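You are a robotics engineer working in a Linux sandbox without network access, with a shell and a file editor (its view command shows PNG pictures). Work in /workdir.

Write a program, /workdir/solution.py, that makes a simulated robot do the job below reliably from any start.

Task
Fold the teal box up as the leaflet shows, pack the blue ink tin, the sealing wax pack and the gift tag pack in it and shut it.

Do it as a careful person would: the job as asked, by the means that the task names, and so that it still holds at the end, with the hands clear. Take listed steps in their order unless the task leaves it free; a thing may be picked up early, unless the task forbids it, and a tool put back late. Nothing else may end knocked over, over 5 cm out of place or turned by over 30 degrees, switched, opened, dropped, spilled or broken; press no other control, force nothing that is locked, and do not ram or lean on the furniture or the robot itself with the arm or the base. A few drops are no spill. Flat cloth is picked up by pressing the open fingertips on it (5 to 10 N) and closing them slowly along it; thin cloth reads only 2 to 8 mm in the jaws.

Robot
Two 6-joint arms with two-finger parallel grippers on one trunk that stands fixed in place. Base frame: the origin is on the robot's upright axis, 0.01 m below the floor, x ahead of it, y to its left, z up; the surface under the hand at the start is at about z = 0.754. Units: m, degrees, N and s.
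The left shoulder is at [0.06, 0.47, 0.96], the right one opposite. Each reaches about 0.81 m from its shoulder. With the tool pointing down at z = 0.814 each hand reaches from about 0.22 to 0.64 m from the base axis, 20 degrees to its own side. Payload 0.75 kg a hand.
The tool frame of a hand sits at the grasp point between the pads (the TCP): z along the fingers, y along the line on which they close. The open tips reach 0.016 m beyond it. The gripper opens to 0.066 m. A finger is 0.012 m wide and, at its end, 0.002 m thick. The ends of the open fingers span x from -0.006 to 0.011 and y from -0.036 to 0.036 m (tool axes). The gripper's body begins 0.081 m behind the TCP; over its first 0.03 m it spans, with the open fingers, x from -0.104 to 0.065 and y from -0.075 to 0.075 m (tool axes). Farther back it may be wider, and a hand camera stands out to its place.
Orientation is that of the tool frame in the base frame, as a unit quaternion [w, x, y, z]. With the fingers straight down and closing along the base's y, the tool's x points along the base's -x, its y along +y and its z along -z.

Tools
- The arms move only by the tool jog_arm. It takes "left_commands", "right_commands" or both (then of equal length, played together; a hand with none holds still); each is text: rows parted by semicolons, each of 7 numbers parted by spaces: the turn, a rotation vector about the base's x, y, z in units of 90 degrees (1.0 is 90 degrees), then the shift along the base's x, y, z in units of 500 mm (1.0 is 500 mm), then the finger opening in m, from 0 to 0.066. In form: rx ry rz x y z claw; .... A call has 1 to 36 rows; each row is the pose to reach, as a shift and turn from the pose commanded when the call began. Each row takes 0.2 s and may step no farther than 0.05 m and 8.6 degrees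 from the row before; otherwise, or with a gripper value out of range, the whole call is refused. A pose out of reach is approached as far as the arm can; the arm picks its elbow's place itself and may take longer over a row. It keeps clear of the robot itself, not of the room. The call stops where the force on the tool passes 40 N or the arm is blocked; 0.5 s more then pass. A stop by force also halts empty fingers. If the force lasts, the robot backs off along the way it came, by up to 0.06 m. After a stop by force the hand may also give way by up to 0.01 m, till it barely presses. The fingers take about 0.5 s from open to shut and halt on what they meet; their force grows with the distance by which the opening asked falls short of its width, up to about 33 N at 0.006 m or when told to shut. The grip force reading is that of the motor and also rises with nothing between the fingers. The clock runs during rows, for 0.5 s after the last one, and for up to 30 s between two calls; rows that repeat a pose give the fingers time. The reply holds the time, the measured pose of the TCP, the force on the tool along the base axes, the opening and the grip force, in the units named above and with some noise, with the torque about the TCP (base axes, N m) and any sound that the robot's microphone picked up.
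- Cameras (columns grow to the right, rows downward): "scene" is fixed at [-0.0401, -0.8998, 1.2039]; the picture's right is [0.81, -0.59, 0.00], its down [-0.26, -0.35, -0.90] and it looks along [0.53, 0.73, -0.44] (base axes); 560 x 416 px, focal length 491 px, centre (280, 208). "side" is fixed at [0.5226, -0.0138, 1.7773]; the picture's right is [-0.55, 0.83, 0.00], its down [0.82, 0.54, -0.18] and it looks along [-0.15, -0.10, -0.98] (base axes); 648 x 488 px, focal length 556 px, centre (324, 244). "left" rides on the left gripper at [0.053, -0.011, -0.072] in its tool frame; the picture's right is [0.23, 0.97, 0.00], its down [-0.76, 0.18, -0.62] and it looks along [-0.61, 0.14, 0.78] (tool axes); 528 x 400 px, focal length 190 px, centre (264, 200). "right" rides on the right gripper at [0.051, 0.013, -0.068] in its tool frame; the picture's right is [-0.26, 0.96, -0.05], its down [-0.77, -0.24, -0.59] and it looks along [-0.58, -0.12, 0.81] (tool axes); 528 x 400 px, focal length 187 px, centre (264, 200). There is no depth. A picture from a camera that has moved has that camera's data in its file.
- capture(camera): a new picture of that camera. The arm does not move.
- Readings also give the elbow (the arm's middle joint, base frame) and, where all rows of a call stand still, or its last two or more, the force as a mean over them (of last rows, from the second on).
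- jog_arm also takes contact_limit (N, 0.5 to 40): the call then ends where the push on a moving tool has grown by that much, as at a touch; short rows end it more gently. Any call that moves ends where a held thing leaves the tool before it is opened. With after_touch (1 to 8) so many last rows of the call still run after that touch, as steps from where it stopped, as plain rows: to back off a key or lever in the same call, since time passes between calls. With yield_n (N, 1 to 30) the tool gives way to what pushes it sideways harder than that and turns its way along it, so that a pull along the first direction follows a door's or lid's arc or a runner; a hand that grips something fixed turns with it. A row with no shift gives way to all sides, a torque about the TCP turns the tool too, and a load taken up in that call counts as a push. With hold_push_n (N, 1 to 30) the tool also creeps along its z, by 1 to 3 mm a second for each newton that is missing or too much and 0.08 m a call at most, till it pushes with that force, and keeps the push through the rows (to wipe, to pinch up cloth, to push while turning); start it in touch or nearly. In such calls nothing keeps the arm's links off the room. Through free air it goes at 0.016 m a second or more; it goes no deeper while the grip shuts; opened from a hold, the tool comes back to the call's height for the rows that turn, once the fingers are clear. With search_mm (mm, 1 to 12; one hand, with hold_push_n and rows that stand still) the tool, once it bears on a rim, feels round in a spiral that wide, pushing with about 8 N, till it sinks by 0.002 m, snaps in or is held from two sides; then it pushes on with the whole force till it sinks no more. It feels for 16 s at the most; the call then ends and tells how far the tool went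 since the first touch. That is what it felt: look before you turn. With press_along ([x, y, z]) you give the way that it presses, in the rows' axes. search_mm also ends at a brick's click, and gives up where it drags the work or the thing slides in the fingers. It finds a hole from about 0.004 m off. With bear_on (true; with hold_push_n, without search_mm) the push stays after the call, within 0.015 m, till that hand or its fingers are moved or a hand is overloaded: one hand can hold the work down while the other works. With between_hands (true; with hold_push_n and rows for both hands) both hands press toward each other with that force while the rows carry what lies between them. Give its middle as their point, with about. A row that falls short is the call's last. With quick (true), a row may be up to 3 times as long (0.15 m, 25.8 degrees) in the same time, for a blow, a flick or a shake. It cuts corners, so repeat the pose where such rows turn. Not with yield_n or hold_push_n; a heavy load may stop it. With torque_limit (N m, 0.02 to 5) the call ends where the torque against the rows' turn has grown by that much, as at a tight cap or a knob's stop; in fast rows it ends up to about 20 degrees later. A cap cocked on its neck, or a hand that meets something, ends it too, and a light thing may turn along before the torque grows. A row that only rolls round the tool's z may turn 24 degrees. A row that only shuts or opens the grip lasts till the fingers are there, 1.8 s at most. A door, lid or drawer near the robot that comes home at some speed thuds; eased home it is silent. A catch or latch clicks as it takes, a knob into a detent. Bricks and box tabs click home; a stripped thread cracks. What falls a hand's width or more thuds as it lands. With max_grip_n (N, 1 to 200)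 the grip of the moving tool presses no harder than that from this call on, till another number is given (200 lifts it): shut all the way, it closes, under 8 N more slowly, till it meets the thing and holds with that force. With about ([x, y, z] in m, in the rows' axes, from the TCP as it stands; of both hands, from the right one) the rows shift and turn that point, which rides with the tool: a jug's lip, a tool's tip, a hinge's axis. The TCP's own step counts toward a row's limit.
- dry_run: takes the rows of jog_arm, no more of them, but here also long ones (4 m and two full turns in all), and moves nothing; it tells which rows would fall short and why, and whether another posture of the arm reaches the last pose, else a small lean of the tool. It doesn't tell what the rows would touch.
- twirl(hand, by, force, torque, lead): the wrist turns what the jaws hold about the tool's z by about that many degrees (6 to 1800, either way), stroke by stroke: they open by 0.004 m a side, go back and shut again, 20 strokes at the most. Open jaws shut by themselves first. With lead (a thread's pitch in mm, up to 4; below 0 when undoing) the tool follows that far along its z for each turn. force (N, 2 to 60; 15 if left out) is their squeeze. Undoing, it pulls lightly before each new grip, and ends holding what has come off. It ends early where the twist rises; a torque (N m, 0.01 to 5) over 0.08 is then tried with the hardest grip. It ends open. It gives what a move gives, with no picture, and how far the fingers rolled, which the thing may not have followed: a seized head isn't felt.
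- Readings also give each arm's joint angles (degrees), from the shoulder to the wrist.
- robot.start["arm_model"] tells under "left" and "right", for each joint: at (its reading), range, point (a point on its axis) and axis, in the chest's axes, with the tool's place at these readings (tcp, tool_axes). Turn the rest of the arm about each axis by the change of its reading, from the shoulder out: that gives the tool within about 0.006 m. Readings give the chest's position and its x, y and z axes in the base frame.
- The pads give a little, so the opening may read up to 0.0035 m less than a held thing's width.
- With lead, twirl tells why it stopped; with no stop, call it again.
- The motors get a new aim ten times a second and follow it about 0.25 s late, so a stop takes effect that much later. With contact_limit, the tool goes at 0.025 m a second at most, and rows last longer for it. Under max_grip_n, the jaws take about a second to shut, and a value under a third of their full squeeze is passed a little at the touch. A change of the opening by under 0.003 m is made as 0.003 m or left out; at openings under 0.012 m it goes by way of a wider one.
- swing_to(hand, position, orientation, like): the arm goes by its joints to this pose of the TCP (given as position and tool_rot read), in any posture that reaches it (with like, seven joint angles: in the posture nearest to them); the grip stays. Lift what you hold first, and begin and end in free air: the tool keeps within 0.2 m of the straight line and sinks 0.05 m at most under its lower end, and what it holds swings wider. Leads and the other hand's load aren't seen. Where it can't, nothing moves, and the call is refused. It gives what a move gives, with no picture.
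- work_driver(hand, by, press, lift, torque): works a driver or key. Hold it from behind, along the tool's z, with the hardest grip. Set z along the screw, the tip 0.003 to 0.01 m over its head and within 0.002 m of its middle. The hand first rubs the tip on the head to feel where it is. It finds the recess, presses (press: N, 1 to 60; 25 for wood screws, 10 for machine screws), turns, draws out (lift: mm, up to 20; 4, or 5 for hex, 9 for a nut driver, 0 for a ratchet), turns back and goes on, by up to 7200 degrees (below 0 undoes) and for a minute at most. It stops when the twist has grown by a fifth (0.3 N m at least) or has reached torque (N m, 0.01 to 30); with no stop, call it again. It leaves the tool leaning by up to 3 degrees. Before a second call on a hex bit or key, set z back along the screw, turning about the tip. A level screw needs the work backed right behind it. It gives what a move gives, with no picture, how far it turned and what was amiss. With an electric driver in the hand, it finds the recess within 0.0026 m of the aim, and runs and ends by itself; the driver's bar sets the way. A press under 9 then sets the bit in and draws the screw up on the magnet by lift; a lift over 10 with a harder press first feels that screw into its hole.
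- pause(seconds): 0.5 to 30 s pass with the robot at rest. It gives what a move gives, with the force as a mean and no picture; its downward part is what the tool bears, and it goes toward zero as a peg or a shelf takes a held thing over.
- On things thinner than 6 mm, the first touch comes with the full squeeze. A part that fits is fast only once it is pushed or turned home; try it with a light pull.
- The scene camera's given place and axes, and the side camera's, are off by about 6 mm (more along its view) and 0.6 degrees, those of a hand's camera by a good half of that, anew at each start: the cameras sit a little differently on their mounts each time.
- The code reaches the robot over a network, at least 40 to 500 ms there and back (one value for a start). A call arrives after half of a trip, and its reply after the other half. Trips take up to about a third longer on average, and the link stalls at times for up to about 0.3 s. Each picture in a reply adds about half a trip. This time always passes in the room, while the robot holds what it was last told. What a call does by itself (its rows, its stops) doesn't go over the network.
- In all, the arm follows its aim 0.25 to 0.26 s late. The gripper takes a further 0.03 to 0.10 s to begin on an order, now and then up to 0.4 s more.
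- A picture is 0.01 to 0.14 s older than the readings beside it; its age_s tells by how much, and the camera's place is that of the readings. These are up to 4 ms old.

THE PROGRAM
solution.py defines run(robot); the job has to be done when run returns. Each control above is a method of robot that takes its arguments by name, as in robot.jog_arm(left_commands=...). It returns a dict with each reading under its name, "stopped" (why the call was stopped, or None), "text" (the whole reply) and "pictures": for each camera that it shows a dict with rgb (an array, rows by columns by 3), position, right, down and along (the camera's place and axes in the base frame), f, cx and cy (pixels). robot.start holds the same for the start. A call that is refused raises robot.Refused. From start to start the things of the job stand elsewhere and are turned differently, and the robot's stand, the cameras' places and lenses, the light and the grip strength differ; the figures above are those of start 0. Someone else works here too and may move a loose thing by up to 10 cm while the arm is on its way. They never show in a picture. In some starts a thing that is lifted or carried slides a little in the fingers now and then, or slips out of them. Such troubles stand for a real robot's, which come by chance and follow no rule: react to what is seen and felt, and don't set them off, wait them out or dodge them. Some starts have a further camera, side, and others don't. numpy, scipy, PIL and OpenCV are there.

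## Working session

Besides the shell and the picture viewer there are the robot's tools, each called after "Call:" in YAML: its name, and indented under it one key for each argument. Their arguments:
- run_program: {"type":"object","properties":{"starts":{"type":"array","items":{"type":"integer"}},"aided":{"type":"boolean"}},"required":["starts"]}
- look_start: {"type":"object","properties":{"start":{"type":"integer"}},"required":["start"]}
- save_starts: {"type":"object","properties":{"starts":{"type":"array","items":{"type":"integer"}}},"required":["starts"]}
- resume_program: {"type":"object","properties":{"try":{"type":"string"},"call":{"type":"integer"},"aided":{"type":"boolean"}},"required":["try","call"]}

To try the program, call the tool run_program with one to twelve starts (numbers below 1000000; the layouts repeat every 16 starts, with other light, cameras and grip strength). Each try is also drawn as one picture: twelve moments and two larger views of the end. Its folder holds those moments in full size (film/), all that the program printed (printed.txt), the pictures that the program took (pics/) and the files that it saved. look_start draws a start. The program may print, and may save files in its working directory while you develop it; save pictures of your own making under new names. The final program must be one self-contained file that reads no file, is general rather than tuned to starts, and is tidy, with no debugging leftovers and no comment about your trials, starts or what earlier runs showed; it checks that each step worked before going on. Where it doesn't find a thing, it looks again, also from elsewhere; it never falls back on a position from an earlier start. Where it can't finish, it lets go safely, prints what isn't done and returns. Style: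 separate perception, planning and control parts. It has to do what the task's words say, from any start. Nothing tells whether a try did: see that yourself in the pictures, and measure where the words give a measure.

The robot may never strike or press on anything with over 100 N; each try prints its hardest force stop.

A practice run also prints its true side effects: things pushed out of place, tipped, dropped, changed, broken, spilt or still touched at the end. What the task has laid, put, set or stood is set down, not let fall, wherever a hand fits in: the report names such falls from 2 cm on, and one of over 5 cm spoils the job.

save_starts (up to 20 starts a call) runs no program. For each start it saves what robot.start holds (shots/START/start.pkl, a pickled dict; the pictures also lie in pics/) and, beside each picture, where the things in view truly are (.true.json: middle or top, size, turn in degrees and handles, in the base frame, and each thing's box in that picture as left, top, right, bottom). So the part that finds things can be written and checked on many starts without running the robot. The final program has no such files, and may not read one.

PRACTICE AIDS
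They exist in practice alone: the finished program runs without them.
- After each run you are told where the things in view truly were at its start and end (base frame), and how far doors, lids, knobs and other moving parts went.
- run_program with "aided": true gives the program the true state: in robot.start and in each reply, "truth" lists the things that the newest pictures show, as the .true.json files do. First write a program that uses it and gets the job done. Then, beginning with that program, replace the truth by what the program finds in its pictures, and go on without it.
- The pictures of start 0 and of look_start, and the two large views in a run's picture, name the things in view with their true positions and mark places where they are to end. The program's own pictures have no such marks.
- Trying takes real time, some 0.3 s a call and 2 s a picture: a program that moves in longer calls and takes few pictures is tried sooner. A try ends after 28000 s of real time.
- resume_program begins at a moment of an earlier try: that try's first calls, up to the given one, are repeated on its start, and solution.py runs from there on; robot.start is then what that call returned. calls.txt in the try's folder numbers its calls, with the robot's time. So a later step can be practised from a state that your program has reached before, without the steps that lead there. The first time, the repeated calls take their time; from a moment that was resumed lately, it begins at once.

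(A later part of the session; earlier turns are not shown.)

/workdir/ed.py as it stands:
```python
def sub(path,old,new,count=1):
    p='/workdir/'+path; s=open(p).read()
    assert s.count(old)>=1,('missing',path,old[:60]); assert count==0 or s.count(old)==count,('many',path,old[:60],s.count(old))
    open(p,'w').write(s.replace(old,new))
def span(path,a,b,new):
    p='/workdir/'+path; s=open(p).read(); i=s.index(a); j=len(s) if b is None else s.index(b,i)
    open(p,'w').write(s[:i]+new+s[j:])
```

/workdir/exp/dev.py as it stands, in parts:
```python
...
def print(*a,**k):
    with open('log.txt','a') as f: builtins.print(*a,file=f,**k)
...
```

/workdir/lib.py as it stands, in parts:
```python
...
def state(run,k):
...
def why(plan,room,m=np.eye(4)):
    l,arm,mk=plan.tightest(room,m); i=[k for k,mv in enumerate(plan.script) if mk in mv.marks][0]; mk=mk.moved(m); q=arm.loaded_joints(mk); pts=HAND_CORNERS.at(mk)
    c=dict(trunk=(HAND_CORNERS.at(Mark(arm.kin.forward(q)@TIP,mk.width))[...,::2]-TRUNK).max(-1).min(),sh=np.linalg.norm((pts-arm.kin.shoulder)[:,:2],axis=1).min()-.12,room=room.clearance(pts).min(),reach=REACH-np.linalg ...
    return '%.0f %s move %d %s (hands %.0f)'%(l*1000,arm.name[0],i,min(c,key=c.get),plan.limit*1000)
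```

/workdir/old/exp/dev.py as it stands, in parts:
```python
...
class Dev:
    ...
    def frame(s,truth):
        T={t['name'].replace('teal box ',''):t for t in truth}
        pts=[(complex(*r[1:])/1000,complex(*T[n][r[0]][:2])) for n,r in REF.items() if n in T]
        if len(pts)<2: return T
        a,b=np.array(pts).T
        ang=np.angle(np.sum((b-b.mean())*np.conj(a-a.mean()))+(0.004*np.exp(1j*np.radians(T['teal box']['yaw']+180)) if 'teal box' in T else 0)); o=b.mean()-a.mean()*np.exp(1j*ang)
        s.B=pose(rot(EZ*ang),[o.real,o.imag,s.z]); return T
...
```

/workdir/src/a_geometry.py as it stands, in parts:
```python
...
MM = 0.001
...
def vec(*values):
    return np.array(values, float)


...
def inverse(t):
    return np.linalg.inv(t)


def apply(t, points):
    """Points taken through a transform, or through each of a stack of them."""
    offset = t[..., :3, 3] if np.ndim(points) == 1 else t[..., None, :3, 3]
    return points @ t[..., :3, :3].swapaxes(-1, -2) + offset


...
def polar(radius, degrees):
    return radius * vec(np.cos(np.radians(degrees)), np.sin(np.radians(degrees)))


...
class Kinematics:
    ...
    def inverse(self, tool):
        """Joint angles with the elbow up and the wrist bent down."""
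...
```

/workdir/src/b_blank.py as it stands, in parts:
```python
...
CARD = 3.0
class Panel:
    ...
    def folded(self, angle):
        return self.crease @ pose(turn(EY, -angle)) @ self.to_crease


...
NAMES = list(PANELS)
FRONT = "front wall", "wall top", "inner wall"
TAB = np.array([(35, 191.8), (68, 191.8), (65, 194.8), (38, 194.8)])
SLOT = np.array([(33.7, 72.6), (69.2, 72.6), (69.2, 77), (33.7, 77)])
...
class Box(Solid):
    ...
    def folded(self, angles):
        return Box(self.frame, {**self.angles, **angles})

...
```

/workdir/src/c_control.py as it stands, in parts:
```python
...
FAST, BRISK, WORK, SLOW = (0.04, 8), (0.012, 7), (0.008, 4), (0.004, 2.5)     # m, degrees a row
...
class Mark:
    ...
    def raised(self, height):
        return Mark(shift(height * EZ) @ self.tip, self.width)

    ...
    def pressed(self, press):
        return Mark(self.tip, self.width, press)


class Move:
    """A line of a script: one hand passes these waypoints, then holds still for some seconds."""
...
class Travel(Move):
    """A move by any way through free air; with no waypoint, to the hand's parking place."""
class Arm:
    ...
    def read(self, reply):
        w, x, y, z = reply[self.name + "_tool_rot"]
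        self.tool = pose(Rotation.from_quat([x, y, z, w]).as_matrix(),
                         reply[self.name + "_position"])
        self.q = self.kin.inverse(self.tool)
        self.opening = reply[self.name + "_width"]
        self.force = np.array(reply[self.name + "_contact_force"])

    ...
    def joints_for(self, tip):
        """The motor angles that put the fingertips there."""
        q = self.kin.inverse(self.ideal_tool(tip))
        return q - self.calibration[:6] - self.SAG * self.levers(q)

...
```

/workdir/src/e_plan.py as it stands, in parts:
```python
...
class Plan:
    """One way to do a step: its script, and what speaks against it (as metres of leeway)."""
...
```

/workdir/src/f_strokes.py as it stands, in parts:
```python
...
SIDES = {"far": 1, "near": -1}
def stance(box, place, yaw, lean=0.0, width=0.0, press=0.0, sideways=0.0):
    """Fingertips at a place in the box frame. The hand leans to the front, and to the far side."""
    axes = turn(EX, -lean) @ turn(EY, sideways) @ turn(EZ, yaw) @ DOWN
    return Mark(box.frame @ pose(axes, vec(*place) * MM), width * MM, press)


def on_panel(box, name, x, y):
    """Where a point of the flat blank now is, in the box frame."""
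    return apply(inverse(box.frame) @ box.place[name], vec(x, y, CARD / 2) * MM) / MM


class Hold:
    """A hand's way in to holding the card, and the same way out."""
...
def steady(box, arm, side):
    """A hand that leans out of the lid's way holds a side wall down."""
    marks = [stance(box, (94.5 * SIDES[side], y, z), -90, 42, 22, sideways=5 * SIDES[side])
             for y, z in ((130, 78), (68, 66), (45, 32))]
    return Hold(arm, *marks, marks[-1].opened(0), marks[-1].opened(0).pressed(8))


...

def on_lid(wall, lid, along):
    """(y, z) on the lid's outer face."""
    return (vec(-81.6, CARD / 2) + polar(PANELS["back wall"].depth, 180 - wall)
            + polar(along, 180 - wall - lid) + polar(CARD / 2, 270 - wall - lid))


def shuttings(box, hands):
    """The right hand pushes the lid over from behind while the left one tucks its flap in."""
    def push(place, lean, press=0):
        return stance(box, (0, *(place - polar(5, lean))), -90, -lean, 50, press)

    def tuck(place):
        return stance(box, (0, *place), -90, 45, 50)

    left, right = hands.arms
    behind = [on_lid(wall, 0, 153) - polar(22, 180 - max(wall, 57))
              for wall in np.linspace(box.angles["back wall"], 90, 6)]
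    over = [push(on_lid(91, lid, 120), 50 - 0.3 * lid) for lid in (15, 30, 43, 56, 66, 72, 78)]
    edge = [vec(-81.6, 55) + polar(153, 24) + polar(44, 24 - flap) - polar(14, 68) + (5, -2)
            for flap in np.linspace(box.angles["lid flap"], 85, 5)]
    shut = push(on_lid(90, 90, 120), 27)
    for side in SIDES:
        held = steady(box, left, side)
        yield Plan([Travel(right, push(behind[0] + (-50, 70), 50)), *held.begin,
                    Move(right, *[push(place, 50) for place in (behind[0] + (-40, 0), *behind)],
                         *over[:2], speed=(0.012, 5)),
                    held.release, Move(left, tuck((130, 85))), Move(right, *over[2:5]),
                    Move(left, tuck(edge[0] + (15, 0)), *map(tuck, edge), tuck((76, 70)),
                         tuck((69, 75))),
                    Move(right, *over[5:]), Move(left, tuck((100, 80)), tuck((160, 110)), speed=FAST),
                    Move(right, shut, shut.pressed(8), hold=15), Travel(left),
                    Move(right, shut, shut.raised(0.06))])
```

View /workdir/tmp/m.png

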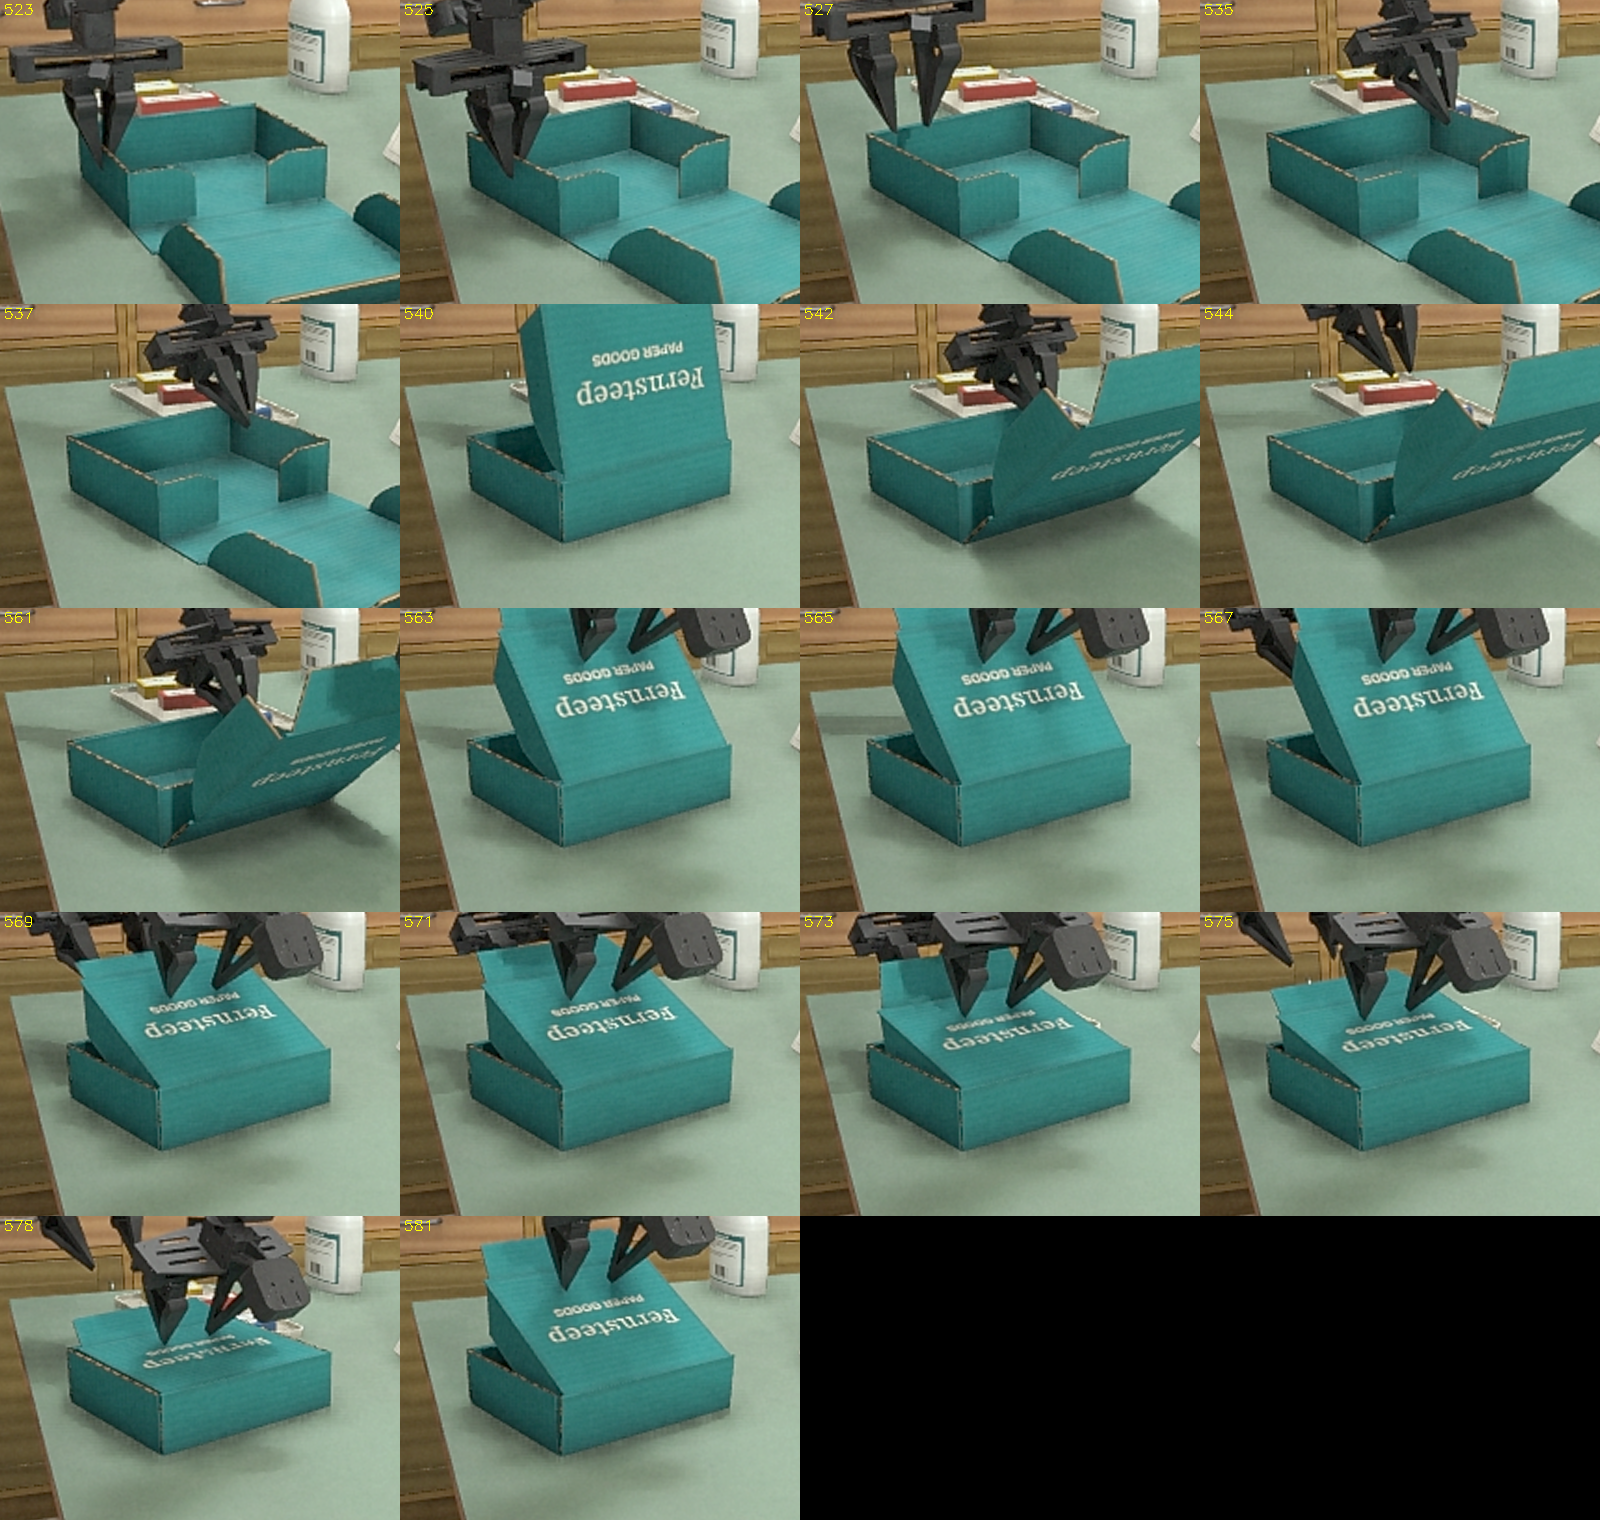

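```bash
cd /workdir && ./py - <<'E'
from ed import *
p='src/f_strokes.py'
sub(p,'''    marks = [stance(box, (94.5 * SIDES[side], y, z), -90, 42, 22)
''','''    marks = [stance(box, (94.5 * SIDES[side], y, z), -90, 42, 22, sideways=5 * SIDES[side])
''')
sub(p,"for lid in (15, 30, 45, 56, 66, 72, 78)]","for lid in (15, 30, 43, 56, 66, 72, 78)]")
sub(p,"*over[:3], speed=(0.012, 5)),","*over[:2], speed=(0.012, 5)),")
sub(p,"Move(right, *over[3:5]),","Move(right, *over[2:5]),")
E
./mk a
```

```text
(no output)
```

Call:
resume_program:
  try: "057_start7"
  call: 554
  aided: true

```text
start 7: the program ran to its end; ended at 1264 s after 30 calls; force stops 0; side effects: pz tray was pushed out of place; picture: runs/058_start7/film.png
truly, at the start (base frame, m): teal box middle [0.454, -0.204, 0.75], turned 173.0 degrees; blue ink tin middle [0.536, 0.052, 0.762], turned -168.0 degrees; teal box inside top [0.453, -0.205, 0.752], turned 173.0 degrees; sealing wax pack middle [0.526, 0.165, 0.763], turned 176.0 degrees; gift tag pack middle [0.509, 0.238, 0.762], turned -3.0 degrees; teal box right side middle [0.334, -0.189, 0.75], turned to 0.0 degrees (shut 90.0, open 0.0); teal box right front ear middle [0.347, -0.082, 0.75], turned to -0.0 degrees (shut 90.0, open 0.0); picking tray middle [0.518, 0.139, 0.755], turned 6.0 degrees; teal box right back ear middle [0.321, -0.295, 0.75], turned to 0.0 degrees (shut 90.0, open 0.0); teal box inner wall middle [0.474, -0.037, 0.75], turned to -0.0 degrees (shut 90.0, open 0.0); teal box front wall middle [0.467, -0.096, 0.75], turned to -0.0 degrees (shut 90.0, open 0.0); teal box wall top middle [0.471, -0.066, 0.75], turned to -0.0 degrees (shut 90.0, open 0.0); teal box back wall middle [0.44, -0.311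, 0.75], turned to -0.0 degrees (shut 90.0, open 0.0); teal box right lid wing middle [0.318, -0.403, 0.75], turned to 0.0 degrees (shut 90.0, open 0.0); teal box left side middle [0.573, -0.219, 0.75], turned to 0.0 degrees (shut 90.0, open 0.0); teal box left front ear middle [0.587, -0.112, 0.75], turned to -0.0 degrees (shut 90.0, open 0.0)
truly, at the end (base frame, m): teal box middle [0.381, 0.0, 0.75], turned 175.0 degrees; blue ink tin middle [0.537, 0.11, 0.762], turned 178.0 degrees; teal box inside top [0.381, -0.002, 0.752], turned 175.0 degrees; sealing wax pack middle [0.554, 0.222, 0.763], turned 162.0 degrees; gift tag pack middle [0.555, 0.297, 0.762], turned -17.0 degrees; teal box lid flap middle [0.363, -0.216, 0.927], turned to 38.9 degrees (shut 90.0, open 0.0); teal box lid middle [0.367, -0.169, 0.846], turned to 8.9 degrees (shut 90.0, open 0.0); teal box right lid wing middle [0.28, -0.148, 0.861], turned to 93.6 degrees (shut 90.0, open 0.0); teal box left lid wing middle [0.455, -0.162, 0.861], turned to 94.8 degrees (shut 90.0, open 0.0); teal box wall top middle [0.387, 0.078, 0.804], turned to 89.2 degrees (shut 90.0, open 0.0); teal box back wall middle [0.372, -0.101, 0.768], turned to 42.3 degrees (shut 90.0, open 0.0); teal box front wall middle [0.388, 0.081, 0.777], turned to 89.5 degrees (shut 90.0, open 0.0); picking tray middle [0.541, 0.199, 0.755], turned -8.0 degrees; teal box right back ear middle [0.31, -0.073, 0.777], turned to 90.2 degrees (shut 90.0, open 0.0); teal box inner wall middle [0.387, 0.074, 0.778], turned to 90.0 degrees (shut 90.0, open 0.0); teal box left back ear middle [0.439, -0.084, 0.777], turned to 90.0 degrees (shut 90.0, open 0.0)
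truly, parts that move: teal box right side turns from 90 (shut) to 0 (open) degrees: 0 at the start, 0 to 89.5 on the way, 89.5 at the end; teal box right front ear turns from 90 (shut) to 0 (open) degrees: -0 at the start, -0 to 89.6 on the way, 89.6 at the end; teal box right back ear turns from 90 (shut) to 0 (open) degrees: 0 at the start, 0 to 91 on the way, 90.2 at the end; teal box inner wall turns from 90 (shut) to 0 (open) degrees: -0 at the start, -0 to 90 on the way, 90 at the end; teal box front wall turns from 90 (shut) to 0 (open) degrees: -0 at the start, -0 to 89.5 on the way, 89.5 at the end; teal box wall top turns from 90 (shut) to 0 (open) degrees: -0 at the start, -0 to 89.3 on the way, 89.2 at the end; teal box back wall turns from 90 (shut) to 0 (open) degrees: -0 at the start, -0.2 to 90.5 on the way, 42.3 at the end; teal box right lid wing turns from 90 (shut) to 0 (open) degrees: 0 at the start, 0 to 158.5 on the way, 93.6 at the end
shut the lid | -11 w50 g0 F 0 -0 2
     581   BW=64 LF=38 | box 1 143 -20 tilt 14 | r e 1 -1 0 w50 g0 F 0 -0 -4
MARK call 582 t 1257.8
```

```bash
cd /workdir && ./last | cut -c1-170
```

```text
#### runs/058_start7
== pack the blue ink tin: MARK call 555 t 1195.3
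== pack the sealing wax pack: MARK call 556 t 1196.4
== pack the gift tag pack: MARK call 557 t 1197.5
== shut the lid:  [r0 14]     561   FS=89 LF=43 WT=89 IW=90 FW=90 FBE=90 fwing=95 nwing=94 BW=41 NS=90 NBE=90 | box -2 1 -3 tilt 1 | l e 0 -2 6 w2 g0 F 3 -3 14
     563   lid=27 BW=90 | box -2 1 -3 tilt 1 | r e 3 -5 1 w50 g0 F -6 -3 0
     565   lid=16 BW=83 | box -1 56 -11 | l e -0 -0 0 w22 g0 F 7 -8 -3
     567   | box -1 56 -11 | l e -1 -0 -0 w51 g0 F 4 -7 -4
     569   | box -3 123 -20 | r e 2 -1 2 w50 g0 F -5 -3 1
     571   lid=11 BW=80 LF=40 | box 0 132 -19 | l e 1 1 -1 w51 g0 F -3 8 2
     573   BW=79 LF=35 | box 1 139 -18 | r e 3 -4 1 w50 g0 F -8 -5 2
     575   | box 1 140 -19 | l e 1 -1 -0 w51 g0 F 2 -7 -3
     578   BW=77 lid=12 | box -0 143 -20 | r e -4 -5 -11 w50 g0 F 0 -0 2
     581   BW=64 LF=38 | box 1 143 -20 tilt 14 | r e 1 -1 0 w50 g0 F 0 -0 -4
MARK call 582 t 1257.8
```

```bash
cd /workdir && cat old/exp/e20.py | head -50; ./py - <<'E'
from ed import *
p='src/f_strokes.py'
sub(p,''', -90, 42, 22, sideways=5 * SIDES[side])''',''', -90, 42, 22)''')
s=open(p).read(); i=s.index('def shuttings')
s=s[:i]+'''def shuttings(box, hands):
    """The right hand pushes the lid over; the left one backs the box, then tucks the flap in."""
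    def push(place, lean):
        return stance(box, (0, *(place - polar(5, lean))), -90, -lean, 50)

    def front(*places):
        return [stance(box, (0, *place), -90, 45, 60) for place in places]

    left, right = hands.arms
    behind = [on_lid(wall, 0, 153) - polar(22, 180 - max(wall, 57))
              for wall in np.linspace(box.angles["back wall"], 90, 6)]
    over = [push(on_lid(91, lid, 120), 50 - 0.3 * lid) for lid in (15, 30, 45, 57, 66, 72, 78)]
    edge = [vec(-81.6, 55) + polar(153, 24) + polar(44, 24 - flap) - polar(14, 68) + (5, -2)
            for flap in np.linspace(box.angles["lid flap"], 85, 5)]
    shut = push(on_lid(90, 90, 120), 27)
    backing = Hold(left, *front((125, 85), (105, 44), (87, 44)))
    yield Plan([Travel(right, push(behind[0] + (-50, 70), 50)), *backing.begin,
                Move(right, *[push(place, 50) for place in (behind[0] + (-40, 0), *behind)]),
                Move(right, over[0]), Move(right, over[1]),
                Move(right, *over[2:4], speed=(0.012, 5)),
                Move(left, *front((110, 48), (130, 80))), Move(right, over[4]),
                Move(left, *front(edge[0] + (15, 0), *edge)), Move(left, *front((76, 70), (69, 75))),
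                Move(right, *over[5:]), Move(left, *front((100, 80), (160, 110)), speed=FAST),
                Move(right, shut, shut.pressed(8), hold=15), Travel(left),
                Move(right, shut, shut.raised(0.06))])
'''
open(p,'w').write(s)
E
./mk a
```

```text
def run(robot):
    d=Dev(robot); H=d.H; R=d.R; L=d.L; P=d.P; d.only=[R,L]
    def say(l):
        a=d.box.angles; d.look(l+' BW %.1f LID %.1f FL %.1f W %.1f %.1f'%(a['back wall'],a['lid'],a['lid flap'],a['far wing'],a['near wing']),(),False)
    d.look()
    G=lambda y,z,w,F=0:P(94.5,y,z,-90,0,42,w,F=(0,0,-F))
    T=lambda y,z:P(0,y,z,-90,0,45,50)
    H.move(L,G(45,32,0),G(45,32,20),G(68,62,20),G(130,75,20)); d.look('free',('scene','side'))
    # bend the flap out
    def fs(r,f,u): return vec(-81.6,55)+polar(153,90-r)+polar(u,90-r-f)
    def FG(r,f,u,w,lean): p=fs(r,f,u); return P(0,p[0],p[1],-90,0,lean,w)
    H.move(L,P(0,130,80,-90,0,75,50),P(0,45,110,-90,0,75,50))
    H.move(L,*[FG(45,f+8,35,50,75) for f in (85,70,55,40,30)]); d.look('bent',('left','scene'))
    H.move(L,FG(45,60,35,50,75),FG(45,80,60,50,75),T(130,85)); d.look('rest',('left','side'))
    H.move(R,LM(d,lidspot(91,62,115),32),LM(d,lidspot(91,66,110),30)); d.look('66',('left','side')); d.mark('66')
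    f0=d.box.angles['lid flap']
    def E(r,f,out=0): p=fs(r,f,44)-polar(14,68)+vec(5+out,-2); return T(*p)
    H.move(L,E(66,f0,15),*[E(66,f) for f in np.linspace(f0,85,5)]); say('85')
    H.move(L,T(76,70),T(67,78)); d.look('tuck',('left','side'),False)
    H.together({L:[T(70,68)],R:[LM(d,lidspot(91,78,110),30)]}); say('78')
    H.move(L,T(100,80),T(160,110)); d.look('away',('left','side')); d.mark('tuck')
    for r,F in ((83,0),(88,0),(90,0),(90,8)): H.move(R,LM(d,lidspot(90,r,110),30,F)); say('r %d'%r)
    H.move(R,LM(d,lidspot(91,90,110),30),LM(d,lidspot(91,30,130),40)); say('off')
    for k in range(3): H.wait(10); say('wait')
    d.look('end',('left','right','scene','side')); d.mark('end')
```

Call:
resume_program:
  try: "057_start7"
  call: 554
  aided: true

```text
start 7: the program ran to its end; ended at 1262 s after 36 calls; force stops 0; side effects: none; picture: runs/059_start7/film.png
truly, at the start (base frame, m): teal box middle [0.454, -0.204, 0.75], turned 173.0 degrees; blue ink tin middle [0.536, 0.052, 0.762], turned -168.0 degrees; teal box inside top [0.453, -0.205, 0.752], turned 173.0 degrees; sealing wax pack middle [0.526, 0.165, 0.763], turned 176.0 degrees; gift tag pack middle [0.509, 0.238, 0.762], turned -3.0 degrees; teal box right side middle [0.334, -0.189, 0.75], turned to 0.0 degrees (shut 90.0, open 0.0); teal box right front ear middle [0.347, -0.082, 0.75], turned to -0.0 degrees (shut 90.0, open 0.0); picking tray middle [0.518, 0.139, 0.755], turned 6.0 degrees; teal box right back ear middle [0.321, -0.295, 0.75], turned to 0.0 degrees (shut 90.0, open 0.0); teal box inner wall middle [0.474, -0.037, 0.75], turned to -0.0 degrees (shut 90.0, open 0.0); teal box front wall middle [0.467, -0.096, 0.75], turned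 to -0.0 degrees (shut 90.0, open 0.0); teal box wall top middle [0.471, -0.066, 0.75], turned to -0.0 degrees (shut 90.0, open 0.0); teal box back wall middle [0.44, -0.311, 0.75], turned to -0.0 degrees (shut 90.0, open 0.0); teal box right lid wing middle [0.318, -0.403, 0.75], turned to 0.0 degrees (shut 90.0, open 0.0); teal box left side middle [0.573, -0.219, 0.75], turned to 0.0 degrees (shut 90.0, open 0.0); teal box left front ear middle [0.587, -0.112, 0.75], turned to -0.0 degrees (shut 90.0, open 0.0)
truly, at the end (base frame, m): teal box middle [0.405, -0.104, 0.75], turned -166.0 degrees; blue ink tin middle [0.536, 0.052, 0.762], turned -168.0 degrees; teal box inside top [0.405, -0.106, 0.752], turned -166.0 degrees; sealing wax pack middle [0.526, 0.165, 0.763], turned 176.0 degrees; gift tag pack middle [0.509, 0.238, 0.762], turned -3.0 degrees; teal box right lid wing middle [0.337, -0.196, 0.863], turned to 93.7 degrees (shut 90.0, open 0.0); teal box lid flap middle [0.42, -0.162, 0.957], turned to 18.6 degrees (shut 90.0, open 0.0); teal box lid middle [0.428, -0.194, 0.866], turned to 54.2 degrees (shut 90.0, open 0.0); teal box right back ear middle [0.362, -0.196, 0.777], turned to 89.1 degrees (shut 90.0, open 0.0); teal box back wall middle [0.429, -0.199, 0.771], turned to 51.9 degrees (shut 90.0, open 0.0); teal box left lid wing middle [0.508, -0.153, 0.863], turned to 94.8 degrees (shut 90.0, open 0.0); teal box right side middle [0.314, -0.127, 0.777], turned to 89.5 degrees (shut 90.0, open 0.0); teal box left back ear middle [0.487, -0.165, 0.777], turned to 88.4 degrees (shut 90.0, open 0.0); picking tray middle [0.518, 0.139, 0.755], turned 6.0 degrees; teal box wall top middle [0.386, -0.028, 0.804], turned to 89.1 degrees (shut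 90.0, open 0.0); teal box left side middle [0.496, -0.081, 0.777], turned to 89.4 degrees (shut 90.0, open 0.0)
truly, parts that move: teal box right side turns from 90 (shut) to 0 (open) degrees: 0 at the start, 0 to 89.5 on the way, 89.5 at the end; teal box right front ear turns from 90 (shut) to 0 (open) degrees: -0 at the start, -0 to 89.6 on the way, 89.6 at the end; teal box right back ear turns from 90 (shut) to 0 (open) degrees: 0 at the start, 0 to 90.2 on the way, 89.1 at the end; teal box inner wall turns from 90 (shut) to 0 (open) degrees: -0 at the start, -0 to 90.3 on the way, 90.1 at the end; teal box front wall turns from 90 (shut) to 0 (open) degrees: -0 at the start, -0 to 89.5 on the way, 89.5 at the end; teal box wall top turns from 90 (shut) to 0 (open) degrees: -0 at the start, -0 to 89.2 on the way, 89.1 at the end; teal box back wall turns from 90 (shut) to 0 (open) degrees: -0 at the start, -0 to 90.5 on the way, 51.9 at the end; teal box right lid wing turns from 90 (shut) to 0 (open) degrees: 0 at the start, 0 to 93.7 on the way, 93.7 at the end
shut the lid |  1 5 w51 g0 F -2 -2 17
     587   lid=63 LF=18 BW=83 | box -1 33 -0 | r e 0 1 1 w50 g0 F 0 -0 -4
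MARK call 588 t 1256.1
```

```bash
cd /workdir && ./last | cut -c1-170 | tail -n +5
```

```text
== shut the lid:  [r0 14]     561   WT=89 FW=90 IW=90 LF=43 NFE=90 FS=90 NS=90 nwing=94 fwing=95 FBE=90 | box -1 -2 0 | l e -0 0 -0 w60 g0 F -3 7 4
     563   lid=5 BW=86 | box -1 -1 -0 | r e -0 -1 -0 w50 g0 F 8 -2 -2
     565   lid=7 BW=90 NBE=90 | box -1 -8 -0 tilt 10 | r e -1 -1 -2 w50 g0 F -6 -1 -1
     567   lid=22 | box -1 -11 -1 tilt 17 | r e 3 -3 2 w50 g0 F -7 -4 2
     569   lid=61 LF=40 | box 0 -9 -1 tilt 14 | r e 4 -4 1 w50 g0 F -6 -4 2
     571   lid=51 | box -1 16 -1 | l e 0 -1 -0 w60 g0 F 2 -6 -5
     573   lid=61 | box -1 17 -1 | r e 2 0 2 w50 g0 F -5 -3 3
     575   LF=81 BW=89 | box 2 14 -1 | l e 4 5 -5 w60 g0 F -3 11 2
     577   LF=88 | box 4 14 -1 | l e 5 11 -18 w60 g0 F -4 17 -2
     579   lid=64 LF=100 BW=90 | box 10 14 -0 | r e 14 -9 22 w51 g0 F -8 -10 23
     581   lid=74 LF=38 | box 4 21 1 | l e 1 -1 0 w60 g0 F 3 -7 -2
     584   lid=88 LF=2 | box 0 19 1 | r e 2 1 5 w51 g0 F -2 -2 17
     587   lid=63 LF=18 BW=83 | box -1 33 -0 | r e 0 1 1 w50 g0 F 0 -0 -4
MARK call 588 t 1256.1
```

```bash
cd /workdir && ls runs | tr '\n' ' '; cut -c1-210 runs/048_*/printed.txt | tail -32; cut -c1-210 runs/046_*/printed.txt | head -24
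```

```text
002_start1 003_start1 003_start6 004_start13 006_start1 007_start1 008_start1 009_start1 010_start1 011_start1 012_start1 013_start1 014_start1 015_start1 016_start1 017_start1 018_start1 019_start1 020_start1 021_start1 022_start1 023_start1 024_start1 025_start1 026_start1 027_start1 028_start1 029_start1 030_start1 031_start1 032_start1 033_start1 034_start1 035_start1 036_start1 037_start1 038_start1 039_start1 040_start1 041_start1 042_start1 043_start1 044_start1 045_start1 046_start1 047_start1 048_start1 049_start10 049_start13 049_start2 049_start7 050_start10 050_start13 050_start2 050_start7 051_start10 051_start13 051_start2 051_start7 052_start7 053_start7 054_start7 055_start7 056_start7 057_start7 058_start7 059_start7 520  LS=90 RS=89 LBE=90 RBE=91 FW=90 WT=88 IW=91 BW=90 LID=45 RW=95 FL=88 | box 0 1 -0.2  | r e 3 -0 1 w49 g0 F -4 -5 1 | l e -0 -4 5 w2 g33 F -1 1 13
523 free  | box 1 5 -0.0  | r e 3 0 2 w48 g0 F -3 -4 0 | l e 0 1 -0 w20 g0 F 6 -5 -3
527 bent LID=40 LW=97 FL=34 | box 0 9 -1.2  | r e 3 1 3 w48 g0 F -3 -3 2 | l e 1 1 0 w51 g0 F 2 -2 -5
530 rest FL=63 | box 0 3 0.5  | r e 3 1 3 w48 g0 F -2 -3 1 | l e 1 -1 2 w51 g0 F 1 1 -3
533 66 LID=66 | box -0 0 0.0  | r e 2 2 2 w48 g0 F -3 -5 2 | l e 1 -1 1 w51 g0 F -0 1 -5
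MARK 66 call 534 t 871.4
535 85 BW 90.4 LID 66.4 FL 86.6 W 97.4 94.7 FL=87 | box 0 -0 -0.4  | r e 2 2 2 w48 g0 F -3 -5 3 | l e 2 0 -1 w51 g0 F -3 5 1
538 tuck LID=65 FL=94 | box 1 2 -0.6  | r e 3 3 5 w49 g0 F -2 -5 8 | l e 3 10 -13 w51 g0 F -2 6 -8
539 78 BW 90.5 LID 78.2 FL 104.5 W 97.4 94.7 LID=78 FL=104 | box 3 2 -0.6  | r e 5 1 4 w48 g1 F -1 -2 3 | l e 5 6 -6 w51 g0 F 2 -0 2
542 away FL=97 | box 3 2 -0.6  | r e 5 1 4 w48 g0 F -0 -2 4 | l e 1 0 0 w51 g0 F 5 -5 -3
MARK tuck call 543 t 882.4
544 r 83 BW 90.5 LID 83.4 FL 95.3 W 97.4 94.7 LID=83 FL=95 | box -0 1 -0.1  | r e 2 0 2 w49 g0 F -3 -5 3 | l e 1 0 0 w51 g0 F 5 -4 -4
545 r 88 BW 90.3 LID 88.6 FL 91.5 W 97.4 94.7 LID=89 FL=92 | box 1 2 -0.4  | r e 3 2 3 w48 g0 F -0 -1 3 | l e 1 0 0 w51 g0 F 5 -5 -3
546 r 90 BW 90.4 LID 91.1 FL 89.2 W 97.4 94.7 LID=91 FL=89 | box 1 2 -0.4  | r e 3 2 3 w48 g0 F 1 0 4 | l e 1 0 0 w51 g0 F 4 -5 -4
547 r 90 BW 89.7 LID 92.8 FL 87.3 W 97.4 94.7 LID=93 FL=87 | box -0 1 -0.4  | r e 1 0 0 w48 g0 F 0 -1 12 | l e 1 0 0 w51 g0 F 4 -5 -3
548 off BW 87.1 LID 86.1 FL 91.6 W 97.4 94.7 BW=87 LID=86 FL=92 | box -0 1 -0.4  | r e -1 1 -1 w48 g0 F 5 5 -1 | l e 1 0 0 w51 g0 F 5 -5 -3
549 wait BW 87.1 LID 86.1 FL 91.6 W 97.4 94.7  | box -0 1 -0.4  | r e -1 1 0 w48 g0 F 3 4 -3 | l e 1 0 0 w51 g0 F 5 -4 -4
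550 wait BW 87.1 LID 86.1 FL 91.6 W 97.4 94.7  | box -0 1 -0.4  | r e -1 1 0 w48 g0 F 4 5 -1 | l e 1 0 0 w51 g0 F 4 -5 -3
551 wait BW 87.1 LID 86.1 FL 91.6 W 97.4 94.7  | box -0 1 -0.4  | r e -1 1 0 w48 g0 F 4 5 -2 | l e 1 0 0 w51 g0 F 4 -5 -4
555 end  | box -0 1 -0.4  | r e -1 1 0 w48 g0 F 4 5 -2 | l e 1 0 0 w51 g0 F 5 -4 -4
MARK end call 556 t 925.3
520  LS=90 RS=89 LBE=90 FW=90 WT=88 IW=91 BW=90 LID=45 LW=97 RW=95 FL=88 | box -0 0 -0.2  | r e 3 -0 1 w49 g0 F -4 -5 1 | l e -0 -4 5 w2 g33 F -1 1 13
523 free RBE=91 | box -0 5 0.1  | r e 3 0 2 w48 g0 F -3 -4 0 | l e 1 1 -1 w19 g0 F 6 -5 -3
527 68 LID=68 | box -0 0 -0.3  | r e 2 1 4 w48 g0 F -2 -4 4 | l e 1 -0 -1 w51 g0 F 5 -5 -3
MARK 68 call 528 t 861.2
531 tuck FL=108 | box -0 0 0.0  | r e 2 2 3 w48 g0 F -3 -3 3 | l e 2 1 -0 w51 g0 F -3 5 4
534 78 LID=79 FL=104 | box 0 -2 -0.3  | r e 3 -0 3 w48 g0 F -3 -4 3 | l e 1 1 -2 w51 g0 F -1 1 1
535 away FL=97 | box 0 -2 -0.3  | r e 3 0 2 w48 g0 F -3 -4 3 | l e -0 1 -0 w51 g0 F 4 -5 -4
MARK tuck call 536 t 870.9
537 r 83 LID=84 FL=95 | box 0 -1 -0.4  | r e 1 -0 1 w48 g0 F 1 -0 2 | l e -0 1 -0 w51 g0 F 4 -5 -3
538 r 90 LID=91 FL=92 | box 1 -1 -0.6  | r e 1 -1 2 w49 g0 F 1 -2 4 | l e -0 1 -0 w51 g0 F 4 -5 -3
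539 r 90  | box 1 -1 -0.6  | r e 1 -1 1 w48 g0 F 1 -0 7 | l e -0 1 -0 w51 g0 F 3 -4 -3
540 r 90  | box 1 -1 -0.6  | r e 1 -1 1 w48 g0 F 1 -1 15 | l e -0 1 -0 w51 g0 F 4 -4 -4
545 end RBE=88 BW=70 LID=56 | box 1 1 0.1  | r e -1 0 -0 w48 g0 F 4 4 -2 | l e -0 1 -0 w51 g0 F 4 -5 -4
MARK end call 546 t 881.4
```

```bash
cd /workdir && ./py - <<'E'
from ed import *
p='src/f_strokes.py'
sub(p,'''def on_panel(box, name, x, y):
    """Where a point of the flat blank now is, in the box frame."""
    return apply(inverse(box.frame) @ box.place[name], vec(x, y, CARD / 2) * MM) / MM''','''def on_panel(box, name, x, y, z=CARD / 2):
    """Where a point of the flat blank now is, in the box frame."""
    return apply(inverse(box.frame) @ box.place[name], vec(x, y, z) * MM) / MM''')
s=open(p).read(); i=s.index('def on_lid')
s=s[:i]+'''def shuttings(box, hands):
    """The right hand pushes the lid over; the left one backs the box, then tucks the flap in.

    Only the flap's spring holds the lid shut, so it is bent no more than needed: the upper finger
    pushes it in until the lower finger meets the front wall.
    """
    def push(wall, lid, along, off=2):
        raised = box.folded({"back wall": wall, "lid": lid})
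        place = on_panel(raised, "lid" if along < 153 else "lid flap", 0, -135.2 - along, -off)
        return stance(box, place, -90, 0.3 * max(wall + lid - 90, 0) - 50, 50)

    def tuck(lid, flap, yaw, off=0, beyond=0):
        raised = box.folded({"back wall": 90, "lid": lid, "lid flap": flap})
        upper = on_panel(raised, "lid flap", 0, -318, -off)[1:] - (beyond, 0)
        return stance(box, (0, *(upper + polar(15, -60))), yaw, 60, 28)

    (left, right), (wall, lid, flap) = hands.arms, map(box.angles.get, BACK)
    rise = [push(*angles, 171) for angles in np.linspace((wall, lid), (90, 0), 6)]
    over = [push(91, lid, along) for lid, along in ((12, 165), (24, 157), (35, 148), (46, 138), (57, 130))]
    shut = push(90, 90, 125)
    backing = Hold(left, *[stance(box, (0, y, z), -90, 45, 60)
                           for y, z in ((140, 85), (105, 44), (87, 44))])
    for yaw in (0, 180):
        bend = [tuck(69, angle, yaw) for angle in np.linspace(flap, 101, 7)]
        yield Plan([Travel(right, push(wall, lid, 171, 40).raised(0.05)), *backing.begin,
                    Move(right, push(wall, lid, 171, 40), *rise, speed=(0.012, 5)),
                    *[Move(right, mark) for mark in over],
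                    backing.release, Move(right, push(91, 69, 125)),
                    Travel(left, tuck(69, flap, yaw, 30)), Move(left, *bend[:4]),
                    Move(left, *bend[4:]), Move(left, tuck(69, 101, yaw, 0, 6)),
                    *[move for lid in (71.5, 74, 76) for move in (
                        Move(right, push(91, lid + 1, 125)), Move(left, tuck(lid - 0.5, 103, yaw, 0, 6)))],
                    Move(left, tuck(75, 100, yaw, 0, -30), tuck(65, 100, yaw, 0, -80), speed=BRISK),
                    Move(right, shut, shut.pressed(8), hold=15), Travel(left),
                    Move(right, shut, shut.raised(0.06))])
'''
open(p,'w').write(s)
sub('src/b_blank.py','''FRONT = "front wall", "wall top", "inner wall"
''','''FRONT, BACK = ("front wall", "wall top", "inner wall"), ("back wall", "lid", "lid flap")
''')
E
./mk a; ./py - <<'E'
from lib import *
J=state('057_start7',11)
for p in shuttings(J.box,J.hands):
    print(why(p,J.room))
    for mv in p.script:
        if mv.arm is J.hands.left and mv.marks: print('   ',mv.arm.joints_for(mv.marks[-1].tip).round())
E
```

```text
14 l move 2 wrist (hands 17)
    [-50.  31. 101. -70.  18.  87.]
    [-52.  43.  87. -64.  16.  79.]
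    [-50.  31. 101. -70.  18.  87.]
    [ -49.   33.  102. -116.   24.   42.]
    [ -50.   41.   96. -121.   24.   46.]
    [ -51.   43.   93. -120.   23.   45.]
    [ -51.   44.   91. -119.   23.   43.]
    [ -51.   44.   91. -120.   23.   44.]
    [ -51.   45.   91. -121.   23.   46.]
    [ -51.   46.   91. -122.   24.   47.]
    [ -46.   33.  112. -127.   31.   57.]
-259 l move 21 joint (hands 17)
    [-50.  31. 101. -70.  18.  87.]
    [-52.  43.  87. -64.  16.  79.]
    [-50.  31. 101. -70.  18.  87.]
    [ -50.   33.  103. -118.   24.  223.]
    [ -51.   40.   97. -123.   24.  228.]
    [ -51.   42.   94. -122.   23.  226.]
    [ -52.   43.   92. -121.   22.  225.]
    [ -52.   44.   92. -122.   23.  226.]
    [ -52.   45.   92. -123.   23.  228.]
    [ -52.   45.   92. -124.   23.  229.]
    [ -47.   33.  113. -128.   31.  238.]
```

Call:
resume_program:
  try: "057_start7"
  call: 554
  aided: true

```text
start 7: the program ran to its end; ended at 1273 s after 53 calls; force stops 0; side effects: none; picture: runs/060_start7/film.png
truly, at the start (base frame, m): teal box middle [0.454, -0.204, 0.75], turned 173.0 degrees; blue ink tin middle [0.536, 0.052, 0.762], turned -168.0 degrees; teal box inside top [0.453, -0.205, 0.752], turned 173.0 degrees; sealing wax pack middle [0.526, 0.165, 0.763], turned 176.0 degrees; gift tag pack middle [0.509, 0.238, 0.762], turned -3.0 degrees; teal box right side middle [0.334, -0.189, 0.75], turned to 0.0 degrees (shut 90.0, open 0.0); teal box right front ear middle [0.347, -0.082, 0.75], turned to -0.0 degrees (shut 90.0, open 0.0); picking tray middle [0.518, 0.139, 0.755], turned 6.0 degrees; teal box right back ear middle [0.321, -0.295, 0.75], turned to 0.0 degrees (shut 90.0, open 0.0); teal box inner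 wall middle [0.474, -0.037, 0.75], turned to -0.0 degrees (shut 90.0, open 0.0); teal box front wall middle [0.467, -0.096, 0.75], turned to -0.0 degrees (shut 90.0, open 0.0); teal box wall top middle [0.471, -0.066, 0.75], turned to -0.0 degrees (shut 90.0, open 0.0); teal box back wall middle [0.44, -0.311, 0.75], turned to -0.0 degrees (shut 90.0, open 0.0); teal box right lid wing middle [0.318, -0.403, 0.75], turned to 0.0 degrees (shut 90.0, open 0.0); teal box left side middle [0.573, -0.219, 0.75], turned to 0.0 degrees (shut 90.0, open 0.0); teal box left front ear middle [0.587, -0.112, 0.75], turned to -0.0 degrees (shut 90.0, open 0.0)
truly, at the end (base frame, m): teal box middle [0.423, -0.166, 0.75], turned -165.0 degrees; blue ink tin middle [0.536, 0.052, 0.762], turned -168.0 degrees; teal box inside top [0.423, -0.168, 0.752], turned -165.0 degrees; sealing wax pack middle [0.526, 0.165, 0.763], turned 176.0 degrees; gift tag pack middle [0.509, 0.238, 0.762], turned -3.0 degrees; teal box right lid wing middle [0.36, -0.272, 0.866], turned to 93.7 degrees (shut 90.0, open 0.0); teal box lid flap middle [0.445, -0.249, 0.96], turned to 19.4 degrees (shut 90.0, open 0.0); teal box lid middle [0.451, -0.269, 0.865], turned to 51.2 degrees (shut 90.0, open 0.0); teal box right back ear middle [0.381, -0.259, 0.777], turned to 89.0 degrees (shut 90.0, open 0.0); teal box back wall middle [0.449, -0.262, 0.77], turned to 47.1 degrees (shut 90.0, open 0.0); teal box right side middle [0.332, -0.19, 0.777], turned to 89.5 degrees (shut 90.0, open 0.0); teal box left lid wing middle [0.53, -0.227, 0.866], turned to 94.8 degrees (shut 90.0, open 0.0); teal box left back ear middle [0.506, -0.226, 0.777], turned to 88.5 degrees (shut 90.0, open 0.0); teal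 box wall top middle [0.403, -0.09, 0.804], turned to 89.2 degrees (shut 90.0, open 0.0); teal box inner wall middle [0.404, -0.094, 0.778], turned to 90.0 degrees (shut 90.0, open 0.0); teal box front wall middle [0.402, -0.087, 0.777], turned to 89.5 degrees (shut 90.0, open 0.0)
truly, parts that move: teal box right side turns from 90 (shut) to 0 (open) degrees: 0 at the start, 0 to 89.5 on the way, 89.5 at the end; teal box right front ear turns from 90 (shut) to 0 (open) degrees: -0 at the start, -0 to 89.6 on the way, 89.6 at the end; teal box right back ear turns from 90 (shut) to 0 (open) degrees: 0 at the start, 0 to 90.2 on the way, 89 at the end; teal box inner wall turns from 90 (shut) to 0 (open) degrees: -0 at the start, -0 to 90 on the way, 90 at the end; teal box front wall turns from 90 (shut) to 0 (open) degrees: -0 at the start, -0 to 89.5 on the way, 89.5 at the end; teal box wall top turns from 90 (shut) to 0 (open) degrees: -0 at the start, -0 to 89.2 on the way, 89.2 at the end; teal box back wall turns from 90 (shut) to 0 (open) degrees: -0 at the start, -0 to 90.5 on the way, 47.1 at the end; teal box right lid wing turns from 90 (shut) to 0 (open) degrees: 0 at the start, 0 to 93.7 on the way, 93.7 at the end
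shut the lid | 3 -2 2 w50 g0 F 4 1 15
     604   LF=19 lid=71 BW=85 | box 2 -29 0 | r e 1 -0 1 w50 g0 F 0 -0 -3
MARK call 605 t 1267.1
```

```bash
cd /workdir && ./last | cut -c1-170 | tail -n +5
```

```text
== shut the lid:  [r0 14]     561   WT=89 FW=90 IW=90 NFE=90 LF=43 FS=90 NS=90 nwing=94 fwing=95 FBE=90 | box -1 -2 0 | l e -0 1 -1 w60 g0 F -2 7 2
     563   LF=45 lid=6 BW=85 | box -1 -0 -0 | r e -0 -1 0 w50 g0 F 7 -2 -1
     565   LF=56 lid=10 BW=90 | box 0 -1 -0 | r e 0 1 3 w50 g0 F -8 -2 2
     567   LF=68 lid=19 | box 0 -1 -0 | r e 1 4 6 w50 g0 F -6 -1 4
     569   LF=56 lid=43 BW=83 | box -0 -7 0 | r e 1 4 5 w50 g0 F -5 -2 2
     571   LF=50 lid=50 BW=90 | box 1 -23 -1 | r e 1 4 4 w50 g0 F -4 -2 2
     573   lid=61 | box 1 -32 -1 | r e 1 2 3 w50 g0 F -7 -2 2
     575   | box 1 -32 -1 | l e -1 -1 0 w60 g0 F 2 -7 -5
     577   lid=72 | box 1 -36 -1 | r e 2 1 3 w50 g0 F -6 -2 2
     580   | box 1 -36 -1 | l e 1 -0 1 w28 g0 F -1 6 4
     582   | box 1 -36 -1 | l e 0 -0 0 w28 g0 F -2 8 3
     584   | box 1 -37 -1 | l e 2 -0 1 w28 g0 F -2 8 4
     586   lid=75 | box 1 -37 -1 | r e 2 -0 2 w50 g0 F -6 -3 2
     588   | box 1 -37 -1 | l e 0 -0 1 w28 g0 F -2 6 4
     590   lid=77 | box 1 -37 -1 | r e 2 -0 2 w50 g0 F -6 -4 0
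     592   | box 1 -37 -1 | l e 0 -0 -0 w28 g0 F -2 6 3
     594   lid=79 | box 1 -37 -1 | r e 3 0 3 w50 g0 F -4 -2 2
     596   | box 1 -37 -1 | l e -0 -1 0 w28 g0 F -2 6 4
     598   | box 1 -37 -1 | l e -0 -1 1 w28 g0 F 3 -6 -6
     601   LF=2 lid=89 | box 1 -37 -1 | r e 3 -2 2 w50 g0 F 4 1 15
     604   LF=19 lid=71 BW=85 | box 2 -29 0 | r e 1 -0 1 w50 g0 F 0 -0 -3
MARK call 605 t 1267.1
```

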